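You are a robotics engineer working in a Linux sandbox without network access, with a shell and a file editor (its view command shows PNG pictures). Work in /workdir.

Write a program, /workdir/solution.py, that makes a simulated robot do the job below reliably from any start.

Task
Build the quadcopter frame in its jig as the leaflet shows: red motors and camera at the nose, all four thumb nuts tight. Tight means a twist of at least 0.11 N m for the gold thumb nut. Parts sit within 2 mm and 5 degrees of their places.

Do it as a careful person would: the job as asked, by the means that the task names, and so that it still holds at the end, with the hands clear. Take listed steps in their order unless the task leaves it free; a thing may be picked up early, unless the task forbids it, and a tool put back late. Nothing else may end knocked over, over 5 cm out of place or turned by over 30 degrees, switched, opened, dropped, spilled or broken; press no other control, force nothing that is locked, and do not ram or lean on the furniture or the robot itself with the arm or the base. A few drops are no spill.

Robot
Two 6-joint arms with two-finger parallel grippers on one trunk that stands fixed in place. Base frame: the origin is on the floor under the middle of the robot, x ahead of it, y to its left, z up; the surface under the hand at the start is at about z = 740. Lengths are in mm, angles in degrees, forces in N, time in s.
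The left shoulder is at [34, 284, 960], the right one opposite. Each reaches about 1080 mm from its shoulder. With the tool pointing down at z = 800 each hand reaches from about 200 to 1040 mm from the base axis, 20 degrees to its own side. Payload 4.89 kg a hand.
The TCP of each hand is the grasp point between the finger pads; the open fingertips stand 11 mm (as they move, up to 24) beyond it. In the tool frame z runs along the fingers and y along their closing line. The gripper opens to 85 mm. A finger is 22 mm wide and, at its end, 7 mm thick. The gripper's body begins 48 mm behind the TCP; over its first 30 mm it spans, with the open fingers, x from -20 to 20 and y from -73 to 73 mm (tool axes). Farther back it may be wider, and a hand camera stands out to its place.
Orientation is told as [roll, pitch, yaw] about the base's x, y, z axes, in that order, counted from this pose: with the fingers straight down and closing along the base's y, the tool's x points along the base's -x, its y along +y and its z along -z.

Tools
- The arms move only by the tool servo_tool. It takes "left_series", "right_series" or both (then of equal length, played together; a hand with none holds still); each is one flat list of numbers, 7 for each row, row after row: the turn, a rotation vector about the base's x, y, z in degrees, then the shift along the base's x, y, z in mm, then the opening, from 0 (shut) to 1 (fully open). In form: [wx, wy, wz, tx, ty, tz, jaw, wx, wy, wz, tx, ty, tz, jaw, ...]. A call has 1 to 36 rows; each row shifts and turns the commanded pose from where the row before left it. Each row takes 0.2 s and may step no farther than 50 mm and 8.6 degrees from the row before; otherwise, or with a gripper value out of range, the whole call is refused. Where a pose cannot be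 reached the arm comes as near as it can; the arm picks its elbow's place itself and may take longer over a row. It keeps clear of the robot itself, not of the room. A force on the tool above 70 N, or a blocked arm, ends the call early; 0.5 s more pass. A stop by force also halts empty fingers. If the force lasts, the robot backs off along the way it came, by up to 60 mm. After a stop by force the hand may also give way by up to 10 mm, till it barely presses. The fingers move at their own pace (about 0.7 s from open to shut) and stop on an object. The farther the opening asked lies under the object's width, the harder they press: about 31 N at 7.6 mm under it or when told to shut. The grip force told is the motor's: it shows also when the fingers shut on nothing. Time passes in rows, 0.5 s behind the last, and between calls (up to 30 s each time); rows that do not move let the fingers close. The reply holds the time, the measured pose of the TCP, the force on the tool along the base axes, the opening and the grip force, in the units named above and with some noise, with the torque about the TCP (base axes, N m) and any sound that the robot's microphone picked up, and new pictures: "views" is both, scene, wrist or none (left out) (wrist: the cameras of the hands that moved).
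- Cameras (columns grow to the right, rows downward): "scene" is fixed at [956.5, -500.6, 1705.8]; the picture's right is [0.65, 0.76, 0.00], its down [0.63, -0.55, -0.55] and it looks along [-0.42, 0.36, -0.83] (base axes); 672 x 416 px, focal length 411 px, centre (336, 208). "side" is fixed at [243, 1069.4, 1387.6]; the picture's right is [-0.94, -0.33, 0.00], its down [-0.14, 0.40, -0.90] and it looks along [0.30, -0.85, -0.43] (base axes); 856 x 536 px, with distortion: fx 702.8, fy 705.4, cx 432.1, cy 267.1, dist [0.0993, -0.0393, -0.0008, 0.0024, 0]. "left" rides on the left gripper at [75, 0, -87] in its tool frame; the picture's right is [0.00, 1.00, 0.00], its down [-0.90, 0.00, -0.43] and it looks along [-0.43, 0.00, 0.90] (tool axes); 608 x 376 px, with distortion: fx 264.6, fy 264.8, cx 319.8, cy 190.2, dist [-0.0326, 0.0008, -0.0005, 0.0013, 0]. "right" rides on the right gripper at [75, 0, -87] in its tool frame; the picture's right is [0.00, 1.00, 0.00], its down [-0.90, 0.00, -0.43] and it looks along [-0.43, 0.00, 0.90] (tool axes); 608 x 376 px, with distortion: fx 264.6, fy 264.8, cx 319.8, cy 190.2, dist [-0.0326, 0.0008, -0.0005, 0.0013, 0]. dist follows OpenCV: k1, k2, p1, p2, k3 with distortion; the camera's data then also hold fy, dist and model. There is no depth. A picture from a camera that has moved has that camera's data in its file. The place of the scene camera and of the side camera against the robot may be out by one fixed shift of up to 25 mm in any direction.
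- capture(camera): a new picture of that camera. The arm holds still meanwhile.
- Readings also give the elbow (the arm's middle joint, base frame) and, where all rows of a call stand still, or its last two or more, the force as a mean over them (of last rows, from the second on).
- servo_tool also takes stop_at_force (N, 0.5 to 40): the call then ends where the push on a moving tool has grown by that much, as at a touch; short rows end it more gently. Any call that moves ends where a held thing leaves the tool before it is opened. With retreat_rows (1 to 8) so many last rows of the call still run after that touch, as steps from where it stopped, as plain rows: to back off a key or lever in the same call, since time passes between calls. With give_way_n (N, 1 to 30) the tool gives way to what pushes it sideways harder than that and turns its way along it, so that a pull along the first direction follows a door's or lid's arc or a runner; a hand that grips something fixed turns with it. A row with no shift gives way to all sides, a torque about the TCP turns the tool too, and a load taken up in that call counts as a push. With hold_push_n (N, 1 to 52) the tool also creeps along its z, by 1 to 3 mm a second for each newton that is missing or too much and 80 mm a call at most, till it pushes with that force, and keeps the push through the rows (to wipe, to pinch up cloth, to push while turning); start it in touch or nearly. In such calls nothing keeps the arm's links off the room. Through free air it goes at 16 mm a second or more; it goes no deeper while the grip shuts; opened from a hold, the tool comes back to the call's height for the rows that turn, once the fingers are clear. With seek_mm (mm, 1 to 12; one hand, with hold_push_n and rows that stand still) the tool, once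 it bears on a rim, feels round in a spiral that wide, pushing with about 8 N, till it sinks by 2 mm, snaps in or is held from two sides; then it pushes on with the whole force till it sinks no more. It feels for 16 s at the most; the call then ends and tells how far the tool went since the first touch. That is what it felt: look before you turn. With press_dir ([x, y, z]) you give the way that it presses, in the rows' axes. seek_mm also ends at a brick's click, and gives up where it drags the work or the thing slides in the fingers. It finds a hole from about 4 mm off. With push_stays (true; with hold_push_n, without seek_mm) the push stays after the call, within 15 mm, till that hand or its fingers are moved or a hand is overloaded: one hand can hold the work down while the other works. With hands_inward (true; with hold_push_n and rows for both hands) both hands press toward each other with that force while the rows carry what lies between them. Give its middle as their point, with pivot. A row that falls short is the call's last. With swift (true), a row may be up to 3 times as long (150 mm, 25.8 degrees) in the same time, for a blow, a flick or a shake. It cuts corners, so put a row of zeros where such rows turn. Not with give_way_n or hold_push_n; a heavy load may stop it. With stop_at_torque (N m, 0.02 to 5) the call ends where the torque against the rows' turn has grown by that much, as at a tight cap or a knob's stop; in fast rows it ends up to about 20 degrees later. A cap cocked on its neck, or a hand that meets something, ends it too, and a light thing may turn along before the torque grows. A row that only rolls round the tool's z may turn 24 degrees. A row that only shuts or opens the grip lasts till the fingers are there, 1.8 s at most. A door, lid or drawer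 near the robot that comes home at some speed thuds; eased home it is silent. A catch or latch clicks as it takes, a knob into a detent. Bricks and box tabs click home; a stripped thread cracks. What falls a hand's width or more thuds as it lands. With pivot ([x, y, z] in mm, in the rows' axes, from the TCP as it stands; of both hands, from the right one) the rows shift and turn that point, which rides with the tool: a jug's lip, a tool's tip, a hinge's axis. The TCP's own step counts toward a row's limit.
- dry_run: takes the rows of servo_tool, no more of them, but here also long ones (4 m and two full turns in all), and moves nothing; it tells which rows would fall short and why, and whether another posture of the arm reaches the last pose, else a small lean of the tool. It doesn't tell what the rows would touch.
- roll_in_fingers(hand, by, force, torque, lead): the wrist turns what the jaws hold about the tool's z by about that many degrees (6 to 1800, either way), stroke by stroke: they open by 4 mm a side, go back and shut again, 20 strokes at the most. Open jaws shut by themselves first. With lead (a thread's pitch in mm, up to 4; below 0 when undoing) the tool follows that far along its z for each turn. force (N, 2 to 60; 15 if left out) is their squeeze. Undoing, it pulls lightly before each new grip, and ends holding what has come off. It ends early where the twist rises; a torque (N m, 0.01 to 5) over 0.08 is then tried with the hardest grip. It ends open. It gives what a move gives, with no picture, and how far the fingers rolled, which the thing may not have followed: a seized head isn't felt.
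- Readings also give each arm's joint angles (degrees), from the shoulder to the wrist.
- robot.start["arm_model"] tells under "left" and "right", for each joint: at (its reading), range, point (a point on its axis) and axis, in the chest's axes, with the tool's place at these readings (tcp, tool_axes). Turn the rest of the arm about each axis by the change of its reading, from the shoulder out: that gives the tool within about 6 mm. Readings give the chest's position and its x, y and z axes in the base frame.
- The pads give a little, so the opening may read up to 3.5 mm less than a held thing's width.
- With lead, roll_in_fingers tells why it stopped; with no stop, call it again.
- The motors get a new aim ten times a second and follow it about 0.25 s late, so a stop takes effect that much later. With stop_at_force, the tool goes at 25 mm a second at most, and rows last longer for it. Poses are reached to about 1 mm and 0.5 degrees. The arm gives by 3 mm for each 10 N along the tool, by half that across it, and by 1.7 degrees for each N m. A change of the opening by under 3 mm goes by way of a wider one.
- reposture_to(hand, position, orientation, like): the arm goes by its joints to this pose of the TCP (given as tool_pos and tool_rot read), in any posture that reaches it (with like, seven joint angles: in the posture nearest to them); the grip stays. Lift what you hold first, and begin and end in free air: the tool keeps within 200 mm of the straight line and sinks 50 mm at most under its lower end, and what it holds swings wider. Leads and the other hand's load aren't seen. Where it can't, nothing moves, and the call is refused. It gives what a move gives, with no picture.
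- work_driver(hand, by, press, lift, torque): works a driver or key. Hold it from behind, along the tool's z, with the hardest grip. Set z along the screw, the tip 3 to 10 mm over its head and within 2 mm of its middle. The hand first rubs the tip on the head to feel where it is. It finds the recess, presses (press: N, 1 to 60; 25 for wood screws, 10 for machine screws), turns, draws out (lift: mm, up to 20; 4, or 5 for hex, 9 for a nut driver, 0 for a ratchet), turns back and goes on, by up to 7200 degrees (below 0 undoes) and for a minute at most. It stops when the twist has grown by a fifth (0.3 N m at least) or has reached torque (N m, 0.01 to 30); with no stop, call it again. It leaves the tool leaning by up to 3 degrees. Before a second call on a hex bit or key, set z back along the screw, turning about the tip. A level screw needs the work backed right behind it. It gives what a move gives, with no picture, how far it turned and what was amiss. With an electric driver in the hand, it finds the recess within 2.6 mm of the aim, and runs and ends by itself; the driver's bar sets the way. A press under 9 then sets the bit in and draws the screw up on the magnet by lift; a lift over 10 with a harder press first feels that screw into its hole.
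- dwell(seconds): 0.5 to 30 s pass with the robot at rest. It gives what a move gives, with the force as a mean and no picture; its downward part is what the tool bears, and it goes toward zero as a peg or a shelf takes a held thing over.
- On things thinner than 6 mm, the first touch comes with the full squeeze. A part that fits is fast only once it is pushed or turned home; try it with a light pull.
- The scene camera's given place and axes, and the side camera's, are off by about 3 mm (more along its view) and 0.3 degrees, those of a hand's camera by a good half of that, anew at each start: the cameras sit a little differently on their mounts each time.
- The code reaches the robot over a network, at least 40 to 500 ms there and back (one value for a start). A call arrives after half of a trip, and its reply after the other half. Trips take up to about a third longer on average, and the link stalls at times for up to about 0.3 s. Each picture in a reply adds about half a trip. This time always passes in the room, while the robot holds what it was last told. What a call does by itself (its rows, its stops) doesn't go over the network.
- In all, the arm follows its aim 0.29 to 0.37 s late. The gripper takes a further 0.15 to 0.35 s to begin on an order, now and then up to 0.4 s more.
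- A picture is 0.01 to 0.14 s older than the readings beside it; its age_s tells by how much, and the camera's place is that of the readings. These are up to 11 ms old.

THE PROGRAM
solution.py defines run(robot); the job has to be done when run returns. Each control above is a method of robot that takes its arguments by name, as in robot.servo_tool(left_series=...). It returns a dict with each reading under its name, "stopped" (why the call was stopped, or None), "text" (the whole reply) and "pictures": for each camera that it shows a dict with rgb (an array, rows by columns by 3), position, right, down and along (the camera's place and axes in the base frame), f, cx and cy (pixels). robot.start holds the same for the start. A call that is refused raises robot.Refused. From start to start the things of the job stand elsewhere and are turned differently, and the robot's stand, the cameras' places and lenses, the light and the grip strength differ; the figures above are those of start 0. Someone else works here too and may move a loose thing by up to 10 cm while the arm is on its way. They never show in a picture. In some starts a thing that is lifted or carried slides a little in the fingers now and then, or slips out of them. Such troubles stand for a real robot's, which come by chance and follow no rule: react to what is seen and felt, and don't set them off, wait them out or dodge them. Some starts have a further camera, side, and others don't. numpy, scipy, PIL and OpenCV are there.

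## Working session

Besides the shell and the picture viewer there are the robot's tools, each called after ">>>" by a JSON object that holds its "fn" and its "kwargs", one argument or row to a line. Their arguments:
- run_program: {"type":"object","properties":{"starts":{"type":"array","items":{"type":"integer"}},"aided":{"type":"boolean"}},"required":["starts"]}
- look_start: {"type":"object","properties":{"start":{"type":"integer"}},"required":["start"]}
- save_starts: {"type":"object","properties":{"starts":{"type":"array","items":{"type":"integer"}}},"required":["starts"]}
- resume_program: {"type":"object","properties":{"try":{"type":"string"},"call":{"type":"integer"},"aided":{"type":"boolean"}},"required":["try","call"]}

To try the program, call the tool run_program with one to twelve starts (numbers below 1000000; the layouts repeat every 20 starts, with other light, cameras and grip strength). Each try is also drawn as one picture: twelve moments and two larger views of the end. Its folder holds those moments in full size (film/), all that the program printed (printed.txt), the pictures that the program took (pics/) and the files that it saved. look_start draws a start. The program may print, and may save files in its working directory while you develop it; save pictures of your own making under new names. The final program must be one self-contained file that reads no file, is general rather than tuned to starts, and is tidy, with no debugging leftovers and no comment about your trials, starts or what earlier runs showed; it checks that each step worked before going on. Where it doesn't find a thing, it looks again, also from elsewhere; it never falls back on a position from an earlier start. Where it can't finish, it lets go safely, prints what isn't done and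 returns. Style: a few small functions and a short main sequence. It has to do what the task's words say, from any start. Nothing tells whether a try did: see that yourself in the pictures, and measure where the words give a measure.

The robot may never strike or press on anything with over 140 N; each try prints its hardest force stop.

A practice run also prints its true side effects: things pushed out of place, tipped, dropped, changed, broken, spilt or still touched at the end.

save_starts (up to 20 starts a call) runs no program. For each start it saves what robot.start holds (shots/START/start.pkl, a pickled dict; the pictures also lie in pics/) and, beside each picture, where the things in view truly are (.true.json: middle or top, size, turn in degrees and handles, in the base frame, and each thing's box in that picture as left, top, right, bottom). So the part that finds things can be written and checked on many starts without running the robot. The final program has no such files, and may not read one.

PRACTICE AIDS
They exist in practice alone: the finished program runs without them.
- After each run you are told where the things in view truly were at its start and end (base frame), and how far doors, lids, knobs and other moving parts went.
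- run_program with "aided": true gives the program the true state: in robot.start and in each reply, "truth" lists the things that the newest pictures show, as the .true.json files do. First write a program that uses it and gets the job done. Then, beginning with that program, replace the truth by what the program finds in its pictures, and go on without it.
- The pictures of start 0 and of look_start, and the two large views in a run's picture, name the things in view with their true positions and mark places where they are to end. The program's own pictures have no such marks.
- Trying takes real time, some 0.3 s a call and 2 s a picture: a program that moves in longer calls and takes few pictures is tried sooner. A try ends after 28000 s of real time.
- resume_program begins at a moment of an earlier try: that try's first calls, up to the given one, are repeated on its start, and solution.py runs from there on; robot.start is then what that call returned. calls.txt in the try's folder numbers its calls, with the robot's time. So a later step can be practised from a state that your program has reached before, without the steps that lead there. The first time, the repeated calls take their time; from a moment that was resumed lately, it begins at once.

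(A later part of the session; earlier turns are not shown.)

```bash
cd /workdir && cat src/b_vision.py src/d_hand.py src/z_debug.py
```

```text
# ---------------------------------------------------------------- measuring in pictures

OPPONENT_COLOURS = np.array([[0.33, 0.34, 0.33], [0.7, -0.7, 0], [0.45, 0.45, -0.9]], np.float32)


def tip_depth(opening):
    """How far the fingertips reach beyond the TCP: they swing on their links."""
    return np.sqrt(57.1 ** 2 - (opening / 2 - 4.9) ** 2) - 32.7


def gripper_boxes(opening):
    """The gripper as boxes (low corner, high corner) in the hand's frame, z upward."""
    half, tip = opening / 2, -tip_depth(opening)
    side = [((-12, half - 0.5, tip - 0.5), (12, half + 9, tip + 40)),
            ((-9, half + 7, tip + 7), (9, half + 17, tip + 40)),
            ((-21, half - 3, tip + 34), (21, half + 36, 60)),
            ((-21, half - 22, tip + 45), (21, half + 36, 60))]
    other_side = [((a[0], -b[1], a[2]), (b[0], -a[1], b[2])) for a, b in side]
    return np.array(side + other_side + [((-32, -45, 44), (32, 45, 80))])


def sample(image, pixels):
    """The image's values at a 2-D array of pixels."""
    pixels = pixels.astype(np.float32)
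    return cv2.remap(image, pixels[..., 0], pixels[..., 1], cv2.INTER_CUBIC,
                     borderMode=cv2.BORDER_REPLICATE)


class View:
    """A hand camera's picture, with the hand's pose and opening and the camera's pose on it."""

    def __init__(self, picture, hand, eye, opening):
        self.rgb, self.hand, self.eye, self.opening = picture["rgb"], hand, eye, opening
        self.focal = np.array([picture["f"], picture.get("fy", picture["f"])])
        self.centre = np.array([picture["cx"], picture["cy"]])
        self.dist = picture.get("dist", np.zeros(5))
        self.smooth = cv2.GaussianBlur(self.rgb.astype(np.float32), (0, 0), 0.7)
        self.opponent = self.smooth @ OPPONENT_COLOURS.T

    @property
    def camera(self):
        return self.hand @ self.eye

    def distort(self, ideal):
        k1, k2, p1, p2, k3 = self.dist
        x, y = ideal[..., 0], ideal[..., 1]
        r = x * x + y * y
        gain = 1 + r * (k1 + r * (k2 + r * k3))
        return np.stack([x * gain + 2 * p1 * x * y + p2 * (r + 2 * x * x),
                         y * gain + 2 * p2 * x * y + p1 * (r + 2 * y * y)], -1)

    def pixels(self, points):
        local = apply(inv(self.camera), points)
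        ideal = np.clip(local[..., :2] / np.maximum(local[..., 2:], 1), -2, 2)
        return self.distort(ideal) * self.focal + self.centre

    def on_level(self, pixels, z):
        """Where the pixels' rays meet the height z."""
        ideal = seen = (np.asarray(pixels, float) - self.centre) / self.focal
        for _ in range(6):
            ideal = ideal + seen - self.distort(ideal)
        rays = ideal @ self.camera[:3, :2].T + self.camera[:3, 2]
        return self.camera[:3, 3] + rays * (z - self.camera[2, 3]) / np.minimum(rays[..., 2:], -0.05)

    def shows(self, points):
        """Which points lie inside the picture and not behind the gripper."""
        pixels = self.pixels(points)
        inside = ((pixels > 3) & (pixels < np.array(self.rgb.shape[1::-1]) - 4)).all(-1)
        rays = apply(inv(self.hand), points) - self.eye[:3, 3] + 1e-9
        for box in gripper_boxes(self.opening):
            cuts = (box - self.eye[:3, 3]) / rays[..., None, :]
            inside &= np.maximum(cuts.min(-2).max(-1), 0) >= np.minimum(cuts.max(-2).min(-1), 1)
        return inside

    def outline(self, shape, where):
        """The shape's visible edge points, their pixels, and the edges' normals in the picture."""
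        points, along = shape.edges((inv(where) @ self.camera)[:3, 3])
        shown = self.shows(apply(where, points))
        points, along = points[shown], along[shown]
        pixels = self.pixels(apply(where, points))
        ahead = self.pixels(apply(where, points + 0.1 * along))
        return points, pixels, unit(ahead - pixels)[:, ::-1] * (1, -1)

    def edges_near(self, pixels, normals, reach):
        """The distance along each normal to the likeliest edge in reach; NaN where there is none."""
        if not len(pixels):
            return np.zeros(0)
        steps = np.arange(-reach - 1, reach + 1.1, 0.5)
        profiles = sample(self.opponent, pixels[:, None] + normals[:, None] * steps[:, None])
        slope = norm(profiles[:, 2:] - profiles[:, :-2], axis=-1)
        before, here, after = slope[:, :-2], slope[:, 1:-1], slope[:, 2:]
        steps = steps[2:-2]
        peak = (here >= before) & (here > after) & (here > 2.5 + 0.025 * profiles[:, 2:-2, 0])
        best = np.arange(len(pixels)), (peak * here * np.exp(-0.7 * (steps / reach) ** 2)).argmax(1)
        fine = 0.25 * (before - after) / np.minimum(before - 2 * here + after, -1e-6)
        return np.where(peak[best], steps[best[1]] + fine[best], np.nan)

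    def support(self, shape, where):
        """The share of the shape's visible outline that lies on edges."""
        _, pixels, normals = self.outline(shape, where)
        return np.sum(np.abs(self.edges_near(pixels, normals, 2)) < 1) / max(len(pixels), 30)


def fit_edges(views, shape, place, spread, reaches):
    """The values for which place(values) lays the shape on the views' edges.

    Each value is expected within about its `spread` of zero.
    """
    spread = np.array(spread, float)
    scaled = np.zeros(len(spread))
    for reach in reaches:
        where, matches = place(scaled * spread), []
        for view in views:
            points, pixels, normals = view.outline(shape, where)
            offsets = view.edges_near(pixels, normals, reach)
            found = np.isfinite(offsets)
            targets = pixels + normals * offsets[:, None]
            matches.append((view, points[found], targets[found], normals[found]))

        def misfit(trial):
            moved = place(trial * spread)
            errors = np.concatenate([((view.pixels(apply(moved, points)) - targets) * normals).sum(1)
                                     for view, points, targets, normals in matches])
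            softened = np.sign(errors) * np.sqrt(np.log1p((4 * errors / reach) ** 2)) * reach / 4
            return np.r_[softened, trial]

        scaled = least_squares(misfit, scaled, method="lm", ftol=1e-4).x
    return scaled * spread


def measure(view, shape, guess, spread, reaches=(5, 3, 2, 2)):
    """Refines a shape's pose, free by `spread`: shifts and turns about its own axes."""
    def place(values):
        return guess @ pose(values[:3], values[3:])
    return place(fit_edges([view], shape, place, spread, reaches))


# ---------------------------------------------------------------- the hands

FULL_OPENING = 85.0
MOST_ROWS = 36


def camera_pose(picture):
    axes = np.array([picture["right"], picture["down"], picture["along"]]).T
    return pose(picture["position"], turn_of(axes))


def nearest_on(poses, reached):
    """The pose on the way through `poses` that is most like `reached`."""
    between = [pose(turn=turn_of(a + t * (b - a)), shift=(a + t * (b - a))[:3, 3])
               for a, b in zip(poses, poses[1:]) for t in np.linspace(0, 1, 21)]
    return min(between, key=lambda one: norm((one - reached) * (50, 50, 50, 1)))


class Hand:
    """One arm. The hand's frame lies at the TCP, z upward, x away from its camera."""

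    def __init__(self, robot, name):
        self.robot, self.name, self.side = robot, name, 1 if name == "left" else -1
        model = robot.start["arm_model"][name]
        self.base = np.add(model["point"][0], robot.start["chest position"])
        self.crank = abs(np.dot(np.subtract(model["tcp"], model["point"][0]), model["axis"][1]))
        self.wrist_limit = model["range"][-1][1] - 1
        self.read(robot.start)
        self.aim, self.jaw = self.pose, FULL_OPENING
        self.eye = self.told_eye = inv(self.pose) @ camera_pose(robot.start["pictures"][name])

    def read(self, reply):
        turn = Rotation.from_euler("xyz", reply[self.name + "_tool_rot"], degrees=True)
        self.pose = pose(reply[self.name + "_tool_pos"], turn.as_rotvec(degrees=True))
        self.force = np.array(reply[self.name + "_ft_force"])
        self.opening = reply[self.name + "_width"]
        self.stopped = reply["stopped"]

    def look(self):
        picture = self.robot.capture(camera=self.name)["pictures"][self.name]
        hand = camera_pose(picture) @ inv(self.told_eye)
        hand[:3, 3] = self.pose[:3, 3]
        return View(picture, hand, self.eye, self.opening)

    def heading(self, where):
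        """The hand's yaw at that place when the wrist is at the middle of its range."""
        x, y = where[:2, 3] - self.base[:2]
        return np.degrees(np.arctan2(y, x) + self.side * np.arcsin(self.crank / np.hypot(x, y)))

    def wrist(self, where):
        return wrap(yaw_of(where) - self.heading(where))

    def path(self, start, goal, step=30.0, eased=True):
        """Poses along the straight way to the goal, turning the way that the wrist allows."""
        ends = []
        for end in (start, goal):
            yaw = self.heading(end) + self.wrist(end)
            ends.append(np.r_[end[:3, 3], yaw, turn_of(flat(yaw=-yaw) @ end)])
        change = ends[1] - ends[0]
        count = int(max(norm(change[:3]) / step, norm(change[3:]) / 8)) + 1
        pace = np.convolve(np.ones(count), np.ones(3 if eased else 1))
        stages = ends[0] + np.outer(np.cumsum(pace) / pace.sum(), change)
        return [flat(*stage[:4]) @ pose(turn=stage[4:]) for stage in stages]

    def play(self, poses, **options):
        """Follows the poses; False if the move was stopped."""
        for first in range(0, len(poses), MOST_ROWS):
            rows, aim = [], self.aim
            for goal in poses[first:first + MOST_ROWS]:
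                rows += [*turn_of(goal @ inv(aim)), *(goal - aim)[:3, 3], self.jaw / FULL_OPENING]
                aim = goal
            series = {self.name + "_series": [float(value) for value in rows]}
            self.read(self.robot.servo_tool(**series, **options))
            if self.stopped:
                self.aim = nearest_on([self.aim] + poses[first:first + MOST_ROWS], self.pose)
                return False
            self.aim = aim
        return True

    def go(self, *goals, step=30.0):
        starts = (self.aim,) + goals
        return self.play([p for a, b in zip(starts, goals) for p in self.path(a, b, step)])

    def creep(self, goal, step, force):
        """Moves evenly till the goal (True) or a touch (False)."""
        return self.play(self.path(self.aim, goal, step, eased=False), stop_at_force=force)

    def set_jaw(self, opening):
        self.jaw = opening
        self.play([self.aim])


import pickle as _pk, time as _tm, traceback as _tb
np.set_printoptions(precision=2,suppress=True,linewidth=200)
_LOG=[]; _VIEWS=[]; _N=[0]
def fmt(T): return np.r_[T[:3,3],Rotation.from_matrix(T[:3,:3]).as_euler('xyz',degrees=True)]
def log(*a): _LOG.append(' '.join(str(x) for x in a))
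class _Spy:
    def __init__(s,r): s._r=r; s.start=r.start; s.Refused=r.Refused; s.truth=r.start.get('truth')
    def __getattr__(s,k):
        f=getattr(s._r,k)
        def g(**kw):
            r=f(**kw); _N[0]+=1
            if r.get('truth'): s.truth=r['truth']
            if k!='capture':
                h='left' if ('left_series' in kw or kw.get('hand')=='left') else 'right'
                ser=kw.get(h+'_series'); o={a:b for a,b in kw.items() if 'series' not in a}
                known=('stopped','text','t','pictures','truth','chest position','chest axes')
                ex={a:b for a,b in r.items() if a not in known and not a.startswith(('left_','right_','left joints','right joints'))}
                d=np.array(ser).reshape(-1,7) if ser else None
                log(f"  #{_N[0]} {r['t']} {h[0]} {k[:5]}",'' if d is None else f"n{len(d)} d{d[:,3:6].sum(0)} j{d[-1,6]*85:.0f}",o or '','->',r[h+'_tool_pos'],r[h+'_tool_rot'],'F',r[h+'_ft_force'],'M',r[h+'_wrist_torque'],'w',r[h+'_width'],r[h+'_grasp_force'],(r['stopped'] or '')[:90],{a:b for a,b in ex.items() if not a.startswith('stopped')} or '')
            return r
        return g
_look=Hand.look
def _spy_look(s,*a,**k):
    v=_look(s,*a,**k); v.index=len(_VIEWS)
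    _VIEWS.append(dict(call=_N[0],name=s.name,hand=v.hand,eye=v.eye,opening=v.opening,f=v.focal[0],fy=v.focal[1],cx=v.centre[0],cy=v.centre[1],dist=v.dist,png=cv2.imencode('.png',v.rgb)[1],truth=s.robot.truth))
    log(f'  #{_N[0]} view {v.index}'); return v
Hand.look=_spy_look
_run=run
def run(robot):
    t=_tm.process_time()
    try: _run(_Spy(robot))
    except Exception: log(_tb.format_exc()); print(_tb.format_exc()[-900:])
    finally:
        log('cpu',_tm.process_time()-t)
        open('log.txt','w').write('\n'.join(_LOG)+'\n'); _pk.dump(_VIEWS,open('views.pkl','wb'))
```

```bash
cd /workdir && cat ex4.py; cat dev.py; cat t1.py; cat tools_layout.py
```

```text
def calibrate(hand, jig):
    views=[]
    for yaw,lean in ((-110,0),(-40,-22),(40,-22),(110,0)):
        hand.go(jig@flat(z=105,yaw=yaw*hand.side)@pose((25+1.3*lean,0,0),(0,lean,0)))
        views.append(hand.look())
    def place(v):
        hand.eye=hand.told_eye@pose(v[:3],v[3:6])
        for view in views: view.eye=hand.eye
        return jig@flat(*v[6:])
    v=fit_edges(views,JIG,place,[5,5,5,.5,.5,.5,9,9,9,5],(9,6,3,2,2))
    J=place(v); log('cal',v,fmt(J),[w.support(JIG,J) for w in views]); return J

def job(h,J,shape,g,seat,G,w,nut=False):
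        h.jaw=w+13
        h.go(at_height(h.aim,850),at_height(g@G,850),flat(z=35)@g@G)
        v=h.look(); g=measure(v,shape,g,[5,5,.01,.01,.01,.01 if nut else 5]); log('part',fmt(g),v.support(shape,g))
        h.go(flat(z=8)@g@G); h.creep(g@G,2,5); log('err',fmt(h.pose)-fmt(g@G))
        v=h.look(); g=measure(v,shape,g,[5,5,.01,.01,.01,.01 if nut else 5]); log('part',fmt(g),v.support(shape,g))
        h.set_jaw(0); held=inv(h.pose)@g; log('held0',fmt(held))
        h.go(at_height(h.aim,850))
        v=h.look(); m=measure(v,shape,v.hand@held,[3,3,1,1,2,3]); log('held',fmt(inv(v.hand)@m),v.support(shape,m))
        m=measure(v,shape,v.hand@held,[3,3,.1,.1,.1,.01 if nut else 3]); held=inv(v.hand)@m; log('held',fmt(held),v.support(shape,m))
        S=J@seat; top=66-seat[2,3]
        h.go(at_height(S@inv(held),850),flat(z=top+6)@S@inv(held))
        v=h.look(); m=measure(v,shape,v.hand@held,[3,3,.1,.1,.1,.01 if nut else 3],(2,2)); held=inv(v.hand)@m; log('held',fmt(held),v.support(shape,m))
        goal=S@inv(held)
        h.go(flat(z=top+2.5)@goal); log('err',fmt(h.pose)-fmt(goal))
        ok=h.creep(flat(z=top-6)@goal,1,6); log('err',fmt(h.pose)-fmt(goal)); h.look()
        if ok:
            ok=h.creep(flat(z=-3)@goal,2,8); log('err',fmt(h.pose)-fmt(goal))
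        h.look()
        if nut:
            r=h.robot.roll_in_fingers(hand=h.name,by=720,lead=.7,torque=.14); h.read(r); log(r['text']); h.aim=h.pose; h.look()
            r=h.robot.roll_in_fingers(hand=h.name,by=1800,lead=.7,torque=.14); h.read(r); log(r['text']); h.aim=h.pose; h.look()
        h.set_jaw(w+10); h.go(at_height(h.aim,860)); v=h.look()
        m=measure(v,shape,S,[3]*6); log('placed',fmt(inv(S)@m),v.support(shape,m))
def run(robot):
    L,R=Hand(robot,'left'),Hand(robot,'right')
    R.go(flat(450,-520,1000))
    for n,d,k in ((1,.6,{}),(1,5,{}),(3,1,{}),(8,1,{}),(8,1,dict(stop_at_force=6)),(2,4,dict(stop_at_force=6)),(3,30,{})):
        E=[]
        for i in range(16):
            s=(-1)**i; R.play([flat(z=s*d*(j+1))@R.aim for j in range(n)],**k); E.append((R.pose-R.aim)[:3,3]); _LOG.pop()
        E=np.array(E); log('noise',n,d,k,'rms',np.sqrt((E**2).mean(0)),'mean',E.mean(0),'diff',np.diff(E,axis=0).std(0)/1.414,'\n',E.T)
    JL=calibrate(L,flat(578,-60,740))
    GA=flat(58,0,tip_depth(13)+1.0)
    job(L,JL,ARM,flat(569,144,740,-2)@flat(-62.5),flat(-38,-20,22.5,-130),GA,13)
    job(L,JL,ARM,flat(507,217,740,-3)@flat(-62.5),flat(38,20,22.5,50),GA,13)
    L.go(flat(450,480,950))
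    JR=calibrate(R,flat(578,-60,740))
    job(R,JR,ARM,flat(532,-301,740,0)@flat(-62.5),flat(-38,20,22.5,130),GA,13)
    job(R,JR,ARM,flat(613,-240,740,6)@flat(-62.5),flat(38,-20,22.5,-50),GA,13)
    R.go(flat(450,-520,950))
    job(L,JL,STACK,flat(612,338,740,-28),flat(0,0,27.5),flat(z=tip_depth(40)+5),40)
    job(L,JL,CAMERA_MOUNT,flat(800,232,740,-68)@flat(0,10.5,0,-90),flat(-38,0,29.5,180),flat(z=tip_depth(54)+9,yaw=180),54)
    L.go(flat(450,480,950))
    job(R,JR,TAIL_MOUNT,flat(589,-558,740,-50)@flat(0,-12,0,90),flat(38,0,29.5,0),flat(z=tip_depth(54)+9),54)
    job(R,JR,DECK,flat(489,-404,754,-38),flat(0,0,55.5),flat(z=tip_depth(54)-6),54)
    job(R,JR,NUT,flat(666,-454,740),flat(38,-20,57.5),flat(z=tip_depth(15)+3.5),15,True)
import glob,pickle,os
os.environ['OMP_NUM_THREADS']='1'; os.environ['OPENBLAS_NUM_THREADS']='1'
for f in sorted(glob.glob('/workdir/src/[a-y]_*.py')): exec(compile(open(f).read(),f,'exec'))
np.set_printoptions(precision=2,suppress=True,linewidth=170)
def fmt(T): return np.r_[T[:3,3],Rotation.from_matrix(T[:3,:3]).as_euler('xyz',degrees=True)]
def draw(v,shape,T,size=470,pad=14,label=''):
    pts,px,n=v.outline(shape,T); off=v.edges_near(px,n,2)
    if not len(px): return np.zeros((size,size,3),np.uint8)
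    lo,hi=px.min(0)-pad,px.max(0)+pad; s=size/max(hi-lo); c=(lo+hi)/2
    M=np.array([[-s,0,size/2+s*c[0]],[0,-s,size/2+s*c[1]]])
    im=cv2.warpAffine(np.ascontiguousarray(v.rgb[:,:,::-1]),M,(size,size),flags=cv2.INTER_CUBIC)
    for p,o in zip(px@M[:,:2].T+M[:,2],off): cv2.circle(im,(int(p[0]*16),int(p[1]*16)),16,(0,255,0) if abs(o)<1 else (255,0,255),-1,cv2.LINE_AA,4)
    cv2.putText(im,label,(3,14),0,.5,(0,0,0),3); cv2.putText(im,label,(3,14),0,.5,(0,255,255),1)
    return im
def sheet(ims,cols,path='/workdir/my/o.png'):
    ims=list(ims); ims+=[np.zeros_like(ims[0])]*(-len(ims)%cols)
    cv2.imwrite(path,np.vstack([np.hstack(ims[i:i+cols]) for i in range(0,len(ims),cols)]))
from dev import *
import meas
o=meas.load0(); D=np.diag([-1.,1,-1,1])
V={n:View(p,p['T']@D,inv(p['T']@D)@p['C'],p.get('w',85)) for n,p in o.items()}
G={'arm':(ARM,flat(569,144,740,-2)@flat(-62.5)),'stack':(STACK,flat(612,338,740,152)),'deck':(DECK,flat(489,-404,754,-38)),'cam':(CAMERA_MOUNT,flat(800,232,740,-68)@flat(0,10.5,0,-90)),'tail':(TAIL_MOUNT,flat(589,-558,740,-50)@flat(0,-12,0,90)),'nut':(NUT,flat(652,217,740))}
ims=[]
for k,(S,g) in G.items():
    for i,n in enumerate([n for n in V if n.startswith(k)]):
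        T=measure(V[n],S,g,[5,5,.01,.01,.01,5]); T6=measure(V[n],S,g,[5,5,5,5,5,5])
        print(n,fmt(inv(g)@T)[[0,1,5]],round(V[n].support(S,T),2),fmt(inv(g)@T6))
        if i in(0,2): ims.append(draw(V[n],S,T,label=n))
g=flat(578,-60,740)
for n in ('leftjig0','lefttilt90'):
    T=measure(V[n],JIG,g,[5]*6); print(fmt(T),V[n].support(JIG,T)); ims.append(draw(V[n],JIG,T))
for n in ('lefthi','jaw0.2'):
    v=V[n]; px=np.stack(np.meshgrid(np.arange(608),np.arange(376)),-1); m=v.shows(v.on_level(px,740))
    im=v.rgb[:,:,::-1].copy(); im[~m,2]=150; ims.append(cv2.resize(im[::-1,::-1],(470,470)))
sheet(ims,4)
import json,glob,pickle,numpy as np
def truth(s):
    T={}
    for f in glob.glob(f'shots/{s}/pics/*.true.json'):
        for t in json.load(open(f))['things']:
            T[(t['name'],tuple(t.get('centre',t.get('top',[]))))]=t
    return list(T.values())
if __name__=='__main__':
  for s in range(20):
    d=pickle.load(open(f'shots/{s}/start.pkl','rb'))
    print('==',s,list(d['pictures']),d['left_tool_pos'],d['right_tool_pos'],d['chest position'],[ (c,p['rgb'].shape[:2],p['f']) for c,p in d['pictures'].items()])
    for t in sorted(truth(s),key=lambda t:t['name']):
        print('   ',t['name'][:12],[int(v) for v in t['centre']],[int(v) for v in t['size']],int(t['yaw']),t['tilt'],end=';')
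    print()
```

View /workdir/start0/pics/000_scene.png

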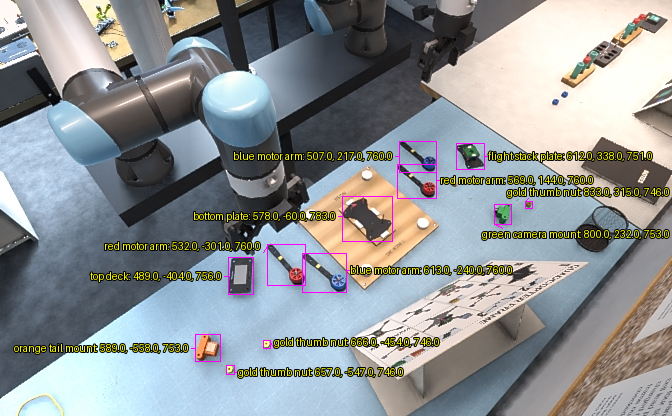

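```bash
cd /workdir && ls runs runs/005_start0 runs/005_start0/film | head -60; tail -40 runs/005_start0/log.txt | cut -c1-420; cat meas.py base.py ba.py
```

```text
runs:
002_start0
003_start0
004_start0
005_start0

runs/005_start0:
calls.txt
film
film.png
log.txt
pics
printed.txt
solution.py
views.pkl

runs/005_start0/film:
00_0s.png
01_21s.png
02_43s.png
03_75s.png
04_104s.png
05_133s.png
06_167s.png
07_211s.png
08_264s.png
09_350s.png
10_443s.png
11_612s.png
right_wrist_torque: [0.01, 0.02, -0.02]
right_width: 23.0
right_grasp_force: 0.0
right_joint angles: [19.5, 32.8, 0.0, 95.5, 128.2, 89.8, 19.9]
right_elbow: [276.2, -335.6, 1319.4]
chest position: [0.0, -0.1, 959.9]
chest axes: [[1.0, 0.0, 0.0], [0.0, 1.0, 0.0], [0.0, 0.0, 1.0]]
fingers rolled: 720.0
strokes: 6
  #292 view 70
  #293 608.1 r roll_  {'hand': 'right', 'by': 1800, 'lead': 0.7, 'torque': 0.14} -> [616.3, -80.6, 831.1] [-0.9, 0.2, -130.3] F [0.3, 0.2, -0.1] M [-0.01, 0.02, -0.01] w 23.0 0.0  {'fingers rolled': 1030.0, 'strokes': 8}
t: 608.1
left_tool_pos: [447.3, 480.4, 948.9]
left_tool_rot: [0.0, 0.1, 0.1]
left_ft_force: [0.0, -0.9, 0.3]
left_mean force: [0.38, -0.11, 0.03]
left_wrist_torque: [0.0, -0.02, 0.02]
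left_width: 64.5
left_grasp_force: 0.0
left_joint angles: [-28.8, -10.3, 0.0, 128.8, 118.5, 90.0, -28.7]
left_elbow: [-3.5, 376.5, 1379.2]
right_tool_pos: [616.3, -80.6, 831.1]
right_tool_rot: [-0.9, 0.2, -130.3]
right_ft_force: [0.3, 0.2, -0.1]
right_mean force: [-0.06, -0.35, 0.01]
right_wrist_torque: [-0.01, 0.02, -0.01]
right_width: 23.0
right_grasp_force: 0.0
right_joint angles: [19.2, 32.9, 0.0, 95.5, 128.1, 89.1, 149.5]
right_elbow: [275.7, -337.6, 1317.2]
chest position: [0.0, -0.1, 959.9]
chest axes: [[1.0, 0.0, 0.0], [0.0, 1.0, 0.0], [0.0, 0.0, 1.0]]
fingers rolled: 1030.0
strokes: 8
  #294 view 71
  #295 610.0 r servo n1 d[0. 0. 0.] j25  -> [616.3, -80.6, 831.1] [-0.9, 0.2, -130.3] F [0.5, 0.9, -0.9] M [0.01, -0.02, 0.03] w 24.7 0.0  
  #296 611.4 r servo n3 d[ 0.   0.  28.9] j25  -> [615.5, -80.1, 861.0] [-0.9, 0.2, -130.3] F [0.3, 0.4, 0.0] M [0.02, 0.01, -0.02] w 24.7 0.2  
  #297 view 72
placed [-1.99 -2.93 -1.23 -1.87  0.46 -0.04] 1.0
cpu 4.240513999999999
from vis import *
from scipy.optimize import least_squares
def pose(t=(0,0,0),w=(0,0,0)):
    T=np.eye(4); T[:3,:3]=Rot.from_rotvec(w,degrees=True).as_matrix(); T[:3,3]=t; return T
def ap(T,X): return np.asarray(X,float)@T[:3,:3].T+T[:3,3]
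inv=np.linalg.inv
MOUNT=np.eye(4); MOUNT[:3,:3]=Rot.from_euler('zyx',[90,-25.5,0],degrees=True).as_matrix(); MOUNT[:3,3]=[75,0,-87]
def tool(p,src='cam'):
    T=np.eye(4); T[:3,:3]=camR(p)@MOUNT[:3,:3].T if src=='cam' else p['R']@DOWN
    T[:3,3]=p['p'] if 'p' in p else p['position']-T[:3,:3]@MOUNT[:3,3]
    return T
def lens(p,c):
    x=c[...,0]/c[...,2]; y=c[...,1]/c[...,2]
    k1,k2,p1,p2,k3=p.get('dist',[0]*5); r=x*x+y*y; g=1+r*(k1+r*(k2+r*k3))
    return np.stack([p['f']*(x*g+2*p1*x*y+p2*(r+2*x*x))+p['cx'],p.get('fy',p['f'])*(y*g+p1*(r+2*y*y)+2*p2*x*y)+p['cy']],-1)
def samp(im,q): 
    q=q.astype(np.float32); return cv2.remap(im,q[...,0],q[...,1],cv2.INTER_CUBIC,borderMode=cv2.BORDER_REPLICATE)
def edges(p,im,q,n,L):
    s=np.arange(-L-1,L+1.01,.5)
    pr=samp(im,q[:,None]+n[:,None]*s[None,:,None])
    g=pr[:,:-2]-pr[:,2:]; s=s[1:-1]
    k=np.argmax(g[:,1:-1],1)+1; i=np.arange(len(q)); a,b,c=g[i,k-1],g[i,k],g[i,k+1]
    ok=(b>=a)&(b>=c)&(b>6)&(q[:,0]>4)&(q[:,0]<603)&(q[:,1]>4)&(q[:,1]<225)
    return q+n*(s[k]+.25*(a-c)/(a-2*b+c-1e-9))[:,None],ok
def poly(P,z,n=10):
    P=np.array(P,float); X=[];N=[]
    for a,b in zip(P,np.roll(P,-1,0)):
        t=np.linspace(.2,.8,n)[:,None]; X.append(a+(b-a)*t); d=(b-a)/np.linalg.norm(b-a); N.append(np.tile([d[1],-d[0]],(n,1)))
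    X=np.vstack(X);N=np.vstack(N); return np.c_[X,np.full(len(X),z)],np.c_[N,np.zeros(len(N))]
def rect(cx,cy,hx,hy,z): return poly([[cx-hx,cy-hy],[cx+hx,cy-hy],[cx+hx,cy+hy],[cx-hx,cy+hy]],z)
def circ(cx,cy,r,z,n=40):
    a=np.arange(n)*2*np.pi/n; N=np.c_[np.cos(a),np.sin(a),0*a]; return N*r+[cx,cy,z],N
def orth(p,C,T,hw,hh,s=8):
    u,v=np.meshgrid(np.arange(-hw*s,hw*s+1)/s,-np.arange(-hh*s,hh*s+1)/s)
    return samp(p['rgb'],lens(p,ap(inv(C)@T,np.stack([u,v,0*u],-1))))[:,:,::-1].copy()
def load0():
    cal=pickle.load(open('my/cal0.pkl','rb'))
    o=pickle.load(open('runs/002_start0/ex1.pkl','rb')); o.update(pickle.load(open('runs/003_start0/ex2.pkl','rb')))
    for n,p in o.items():
        h='right' if n[:4] in ('deck','tail','righ') else 'left'
        T=tool(p)
        if h=='right' and 'p' not in p: T[:3,3]+=[1.12,0,-.55]
        x=cal[h]; p['T']=T; p['C']=T@pose(x[:3])@MOUNT@pose(w=x[3:6])
    return o
import numpy as np, pickle, time
from scipy.spatial.transform import Rotation as Rot
DOWN=np.diag([-1.,1.,-1.])
def rpy(r,p,y): return Rot.from_euler('xyz',[r,p,y],degrees=True).as_matrix()
class Hand:
    def __init__(s,robot,name):
        s.robot,s.name=robot,name; s.jaw=1.0; s.take(robot.start)
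    def take(s,r):
        s.r=r; n=s.name
        if n+'_tool_pos' in r:
            s.p=np.array(r[n+'_tool_pos'],float); s.R=rpy(*r[n+'_tool_rot'])
            s.F=np.array(r[n+'_ft_force'],float); s.w=r[n+'_width']
        return r
    def rows(s,rows,**k):
        return s.take(s.robot.servo_tool(**{s.name+'_series':[float(v) for r in rows for v in r]},**k))
    def move(s,p=None,R=None,jaw=None,step=40,still=0,**k):
        p=s.p if p is None else np.array(p,float); R=s.R if R is None else R
        if jaw is not None: s.jaw=jaw
        d=p-s.p; w=Rot.from_matrix(R@s.R.T).as_rotvec(degrees=True)
        n=int(max(1,np.ceil(np.linalg.norm(d)/step),np.ceil(np.linalg.norm(w)/8)))
        return s.rows([[*(w/n),*(d/n),s.jaw]]*n+[[0]*6+[s.jaw]]*still,**k)
    def shot(s):
        return s.robot.capture(camera=s.name)['pictures'][s.name]
    def view(s,target,dist,R):
        T=R@DOWN
        al=T@np.array([-.43,0,.903]); cam=np.array(target)-al*dist
        return s.move(cam-T@np.array([75,0,-87.]),R)
from meas import *
o=pickle.load(open('runs/003_start0/ex2.pkl','rb'))
g0=dict(bx=67.3,bhx=5,bhy=11,sy=30.3,shx=13,shy=5,bz=5.5,px=114,py=110,pr=14,pz=3,t0=-60.5,t1=-51,th=11.5,tz=3)
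def model(g):
    g=dict(zip(g0,g)); M=[]
    for s in (1,-1):
        M+=[rect(s*g['bx'],0,g['bhx'],g['bhy'],g['bz']),rect(0,s*g['sy'],g['shx'],g['shy'],g['bz'])]
        for t in (1,-1): M.append(circ(s*g['px'],t*g['py'],g['pr'],g['pz']))
    M.append(poly([[g['t0'],0],[g['t1'],-g['th']],[g['t1'],g['th']]],3))
    return np.vstack([m[0] for m in M]),np.vstack([m[1] for m in M])
res={}
for src in ('rot','cam'):
  for h in ('left','right'):
    V=[(n,p) for n,p in o.items() if n.startswith(h) or (h=='left' and n=='jaw0.7')]
    x=np.r_[np.zeros(6),578,-60,760,0,0,0,list(g0.values())]
    TL={n:tool(p,src) for n,p in V}
    def rel(x,n): return inv(TL[n]@pose(x[:3])@MOUNT@pose(w=x[3:6]))@pose(x[6:9],x[9:12])
    for L in (8,6,4,3,2,2):
        X,N=model(x[12:]); obs=[]
        for n,p in V:
            T=rel(x,n); q=lens(p,ap(T,X)); t=lens(p,ap(T,X+np.c_[-N[:,1],N[:,0],N[:,2]]*.1))-q
            nn=np.c_[-t[:,1],t[:,0]]; nn/=np.linalg.norm(nn,axis=1)[:,None]
            f=cv2.GaussianBlur(p['rgb'].astype(np.float32),(0,0),.6)
            e,ok=edges(p,f[...,2].copy(),q,nn,L); e2,ok2=edges(p,f[...,0]-f[...,1],q,nn,L)
            ok&=((inv(T)[:3,3]-X)*N).sum(1)<0
            e[-30:]=e2[-30:]; ok[-30:]=ok2[-30:]
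            obs.append((e,nn,ok))
        def R(x,sep=False):
            X,N=model(x[12:])
            r=[((lens(p,ap(rel(x,n),X))-e)*nn).sum(1)[ok] for (n,p),(e,nn,ok) in zip(V,obs)]
            return r if sep else np.concatenate(r)
        x=least_squares(R,x,loss='cauchy',f_scale=L/6).x
    print(src,h,'eye',x[:6],'jig',x[6:12]); print('  ',{k:round(float(v),2) for k,v in zip(g0,x[12:])})
    print('  ',[(n,len(r),round(float(np.median(abs(r))),2)) for (n,p),r in zip(V,R(x,1))])
    res[h]=x
pickle.dump(res,open('my/cal0.pkl','wb'))
```

```bash
cd /workdir && python t1.py 2>&1 | tail -40
```

```text
arm0 [ 0.15 -0.2  -0.11] 0.9 [ 0.23 -0.29  1.2  -0.98  1.15 -0.12]
arm-60 [ 0.21 -0.13 -0.18] 0.87 [ 0.27 -0.04  0.34  0.33  0.99 -0.41]
arm60 [-0.28 -0.11 -0.11] 0.92 [-0.22 -0.22  0.33 -0.93  0.56  0.  ]
arm120 [-0.59 -0.24 -0.09] 0.77 [-0.84 -0.05 -0.98 -1.38 -1.15 -0.37]
stack0 [ 0.28 -0.12 -0.08] 0.63 [ 0.29  0.27  1.51  1.45 -1.87  0.24]
stack-60 [ 0.22 -0.07  0.18] 0.75 [ 0.41 -0.38  1.83 -1.33 -1.8  -0.01]
stack60 [0.34 0.47 0.22] 0.84 [ 0.39  0.67  0.77 -0.06 -0.14  0.28]
stack120 [ 0.26 -0.02  0.09] 0.67 [-0.17  0.3   1.92  1.63  1.71 -0.01]
deck0 [ 0.25  0.08 -0.51] 0.95 [ 0.13 -0.12  0.73  0.13  0.53 -0.38]
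deck60 [-0.07  0.13 -0.51] 0.93 [ 0.02 -0.22  0.82 -0.39  0.06 -0.52]
deck-60 [ 0.1  -0.17 -0.36] 0.95 [-0.07 -0.07  0.59  0.2   0.25 -0.38]
deck-120 [ 0.05 -0.15 -0.5 ] 0.9 [ 0.16  0.06  0.85  1.29  0.35 -0.81]
cam0 [ 0.21 -0.49  0.46] 0.94 [ 0.41 -0.72  0.76 -0.41  0.37  0.55]
cam-60 [-0.21 -0.33  0.87] 0.91 [ 0.05 -0.38  0.46  0.37 -0.53  0.52]
cam60 [0.07 0.21 0.54] 0.92 [ 0.33  0.44  1.17 -0.08  0.43  0.52]
cam120 [-0.29  0.32  0.3 ] 0.88 [-0.11  0.37  0.49 -0.31 -0.43  0.54]
tail0 [-0.16  0.67 -0.5 ] 0.91 [-0.33  0.79  1.01 -0.42 -0.17 -0.54]
tail60 [-0.02  0.62 -0.49] 0.88 [-0.28  0.28  1.2  -0.28 -0.37 -0.55]
tail-60 [ 0.22  0.64 -0.54] 0.93 [ 0.4   0.8   1.04 -0.61 -0.17 -0.42]
tail-120 [ 0.48  0.67 -0.3 ] 0.92 [ 0.53  0.86  0.98  0.25  0.88 -0.52]
nut0 [-0.43 -0.25  4.53] 0.99 [ 1.06 -0.28 -2.94 -0.09 -1.92 -0.01]
nut-60 [-0.25 -0.14  7.35] 0.97 [ 0.44 -1.62 -4.06 -1.25 -0.41 -0.02]
nut60 [-0.1  -0.29 -4.77] 1.0 [ 0.6   1.09 -3.67  0.87 -0.01 -0.02]
nut120 [-0.09 -0.31  5.42] 1.0 [-0.91  1.08 -3.78  0.91  0.55  0.04]
[577.86 -59.64 740.19   0.85  -0.09   0.07] 0.8100358422939068
[577.83 -61.19 741.28  -0.29   0.03   0.06] 0.9289617486338798
```

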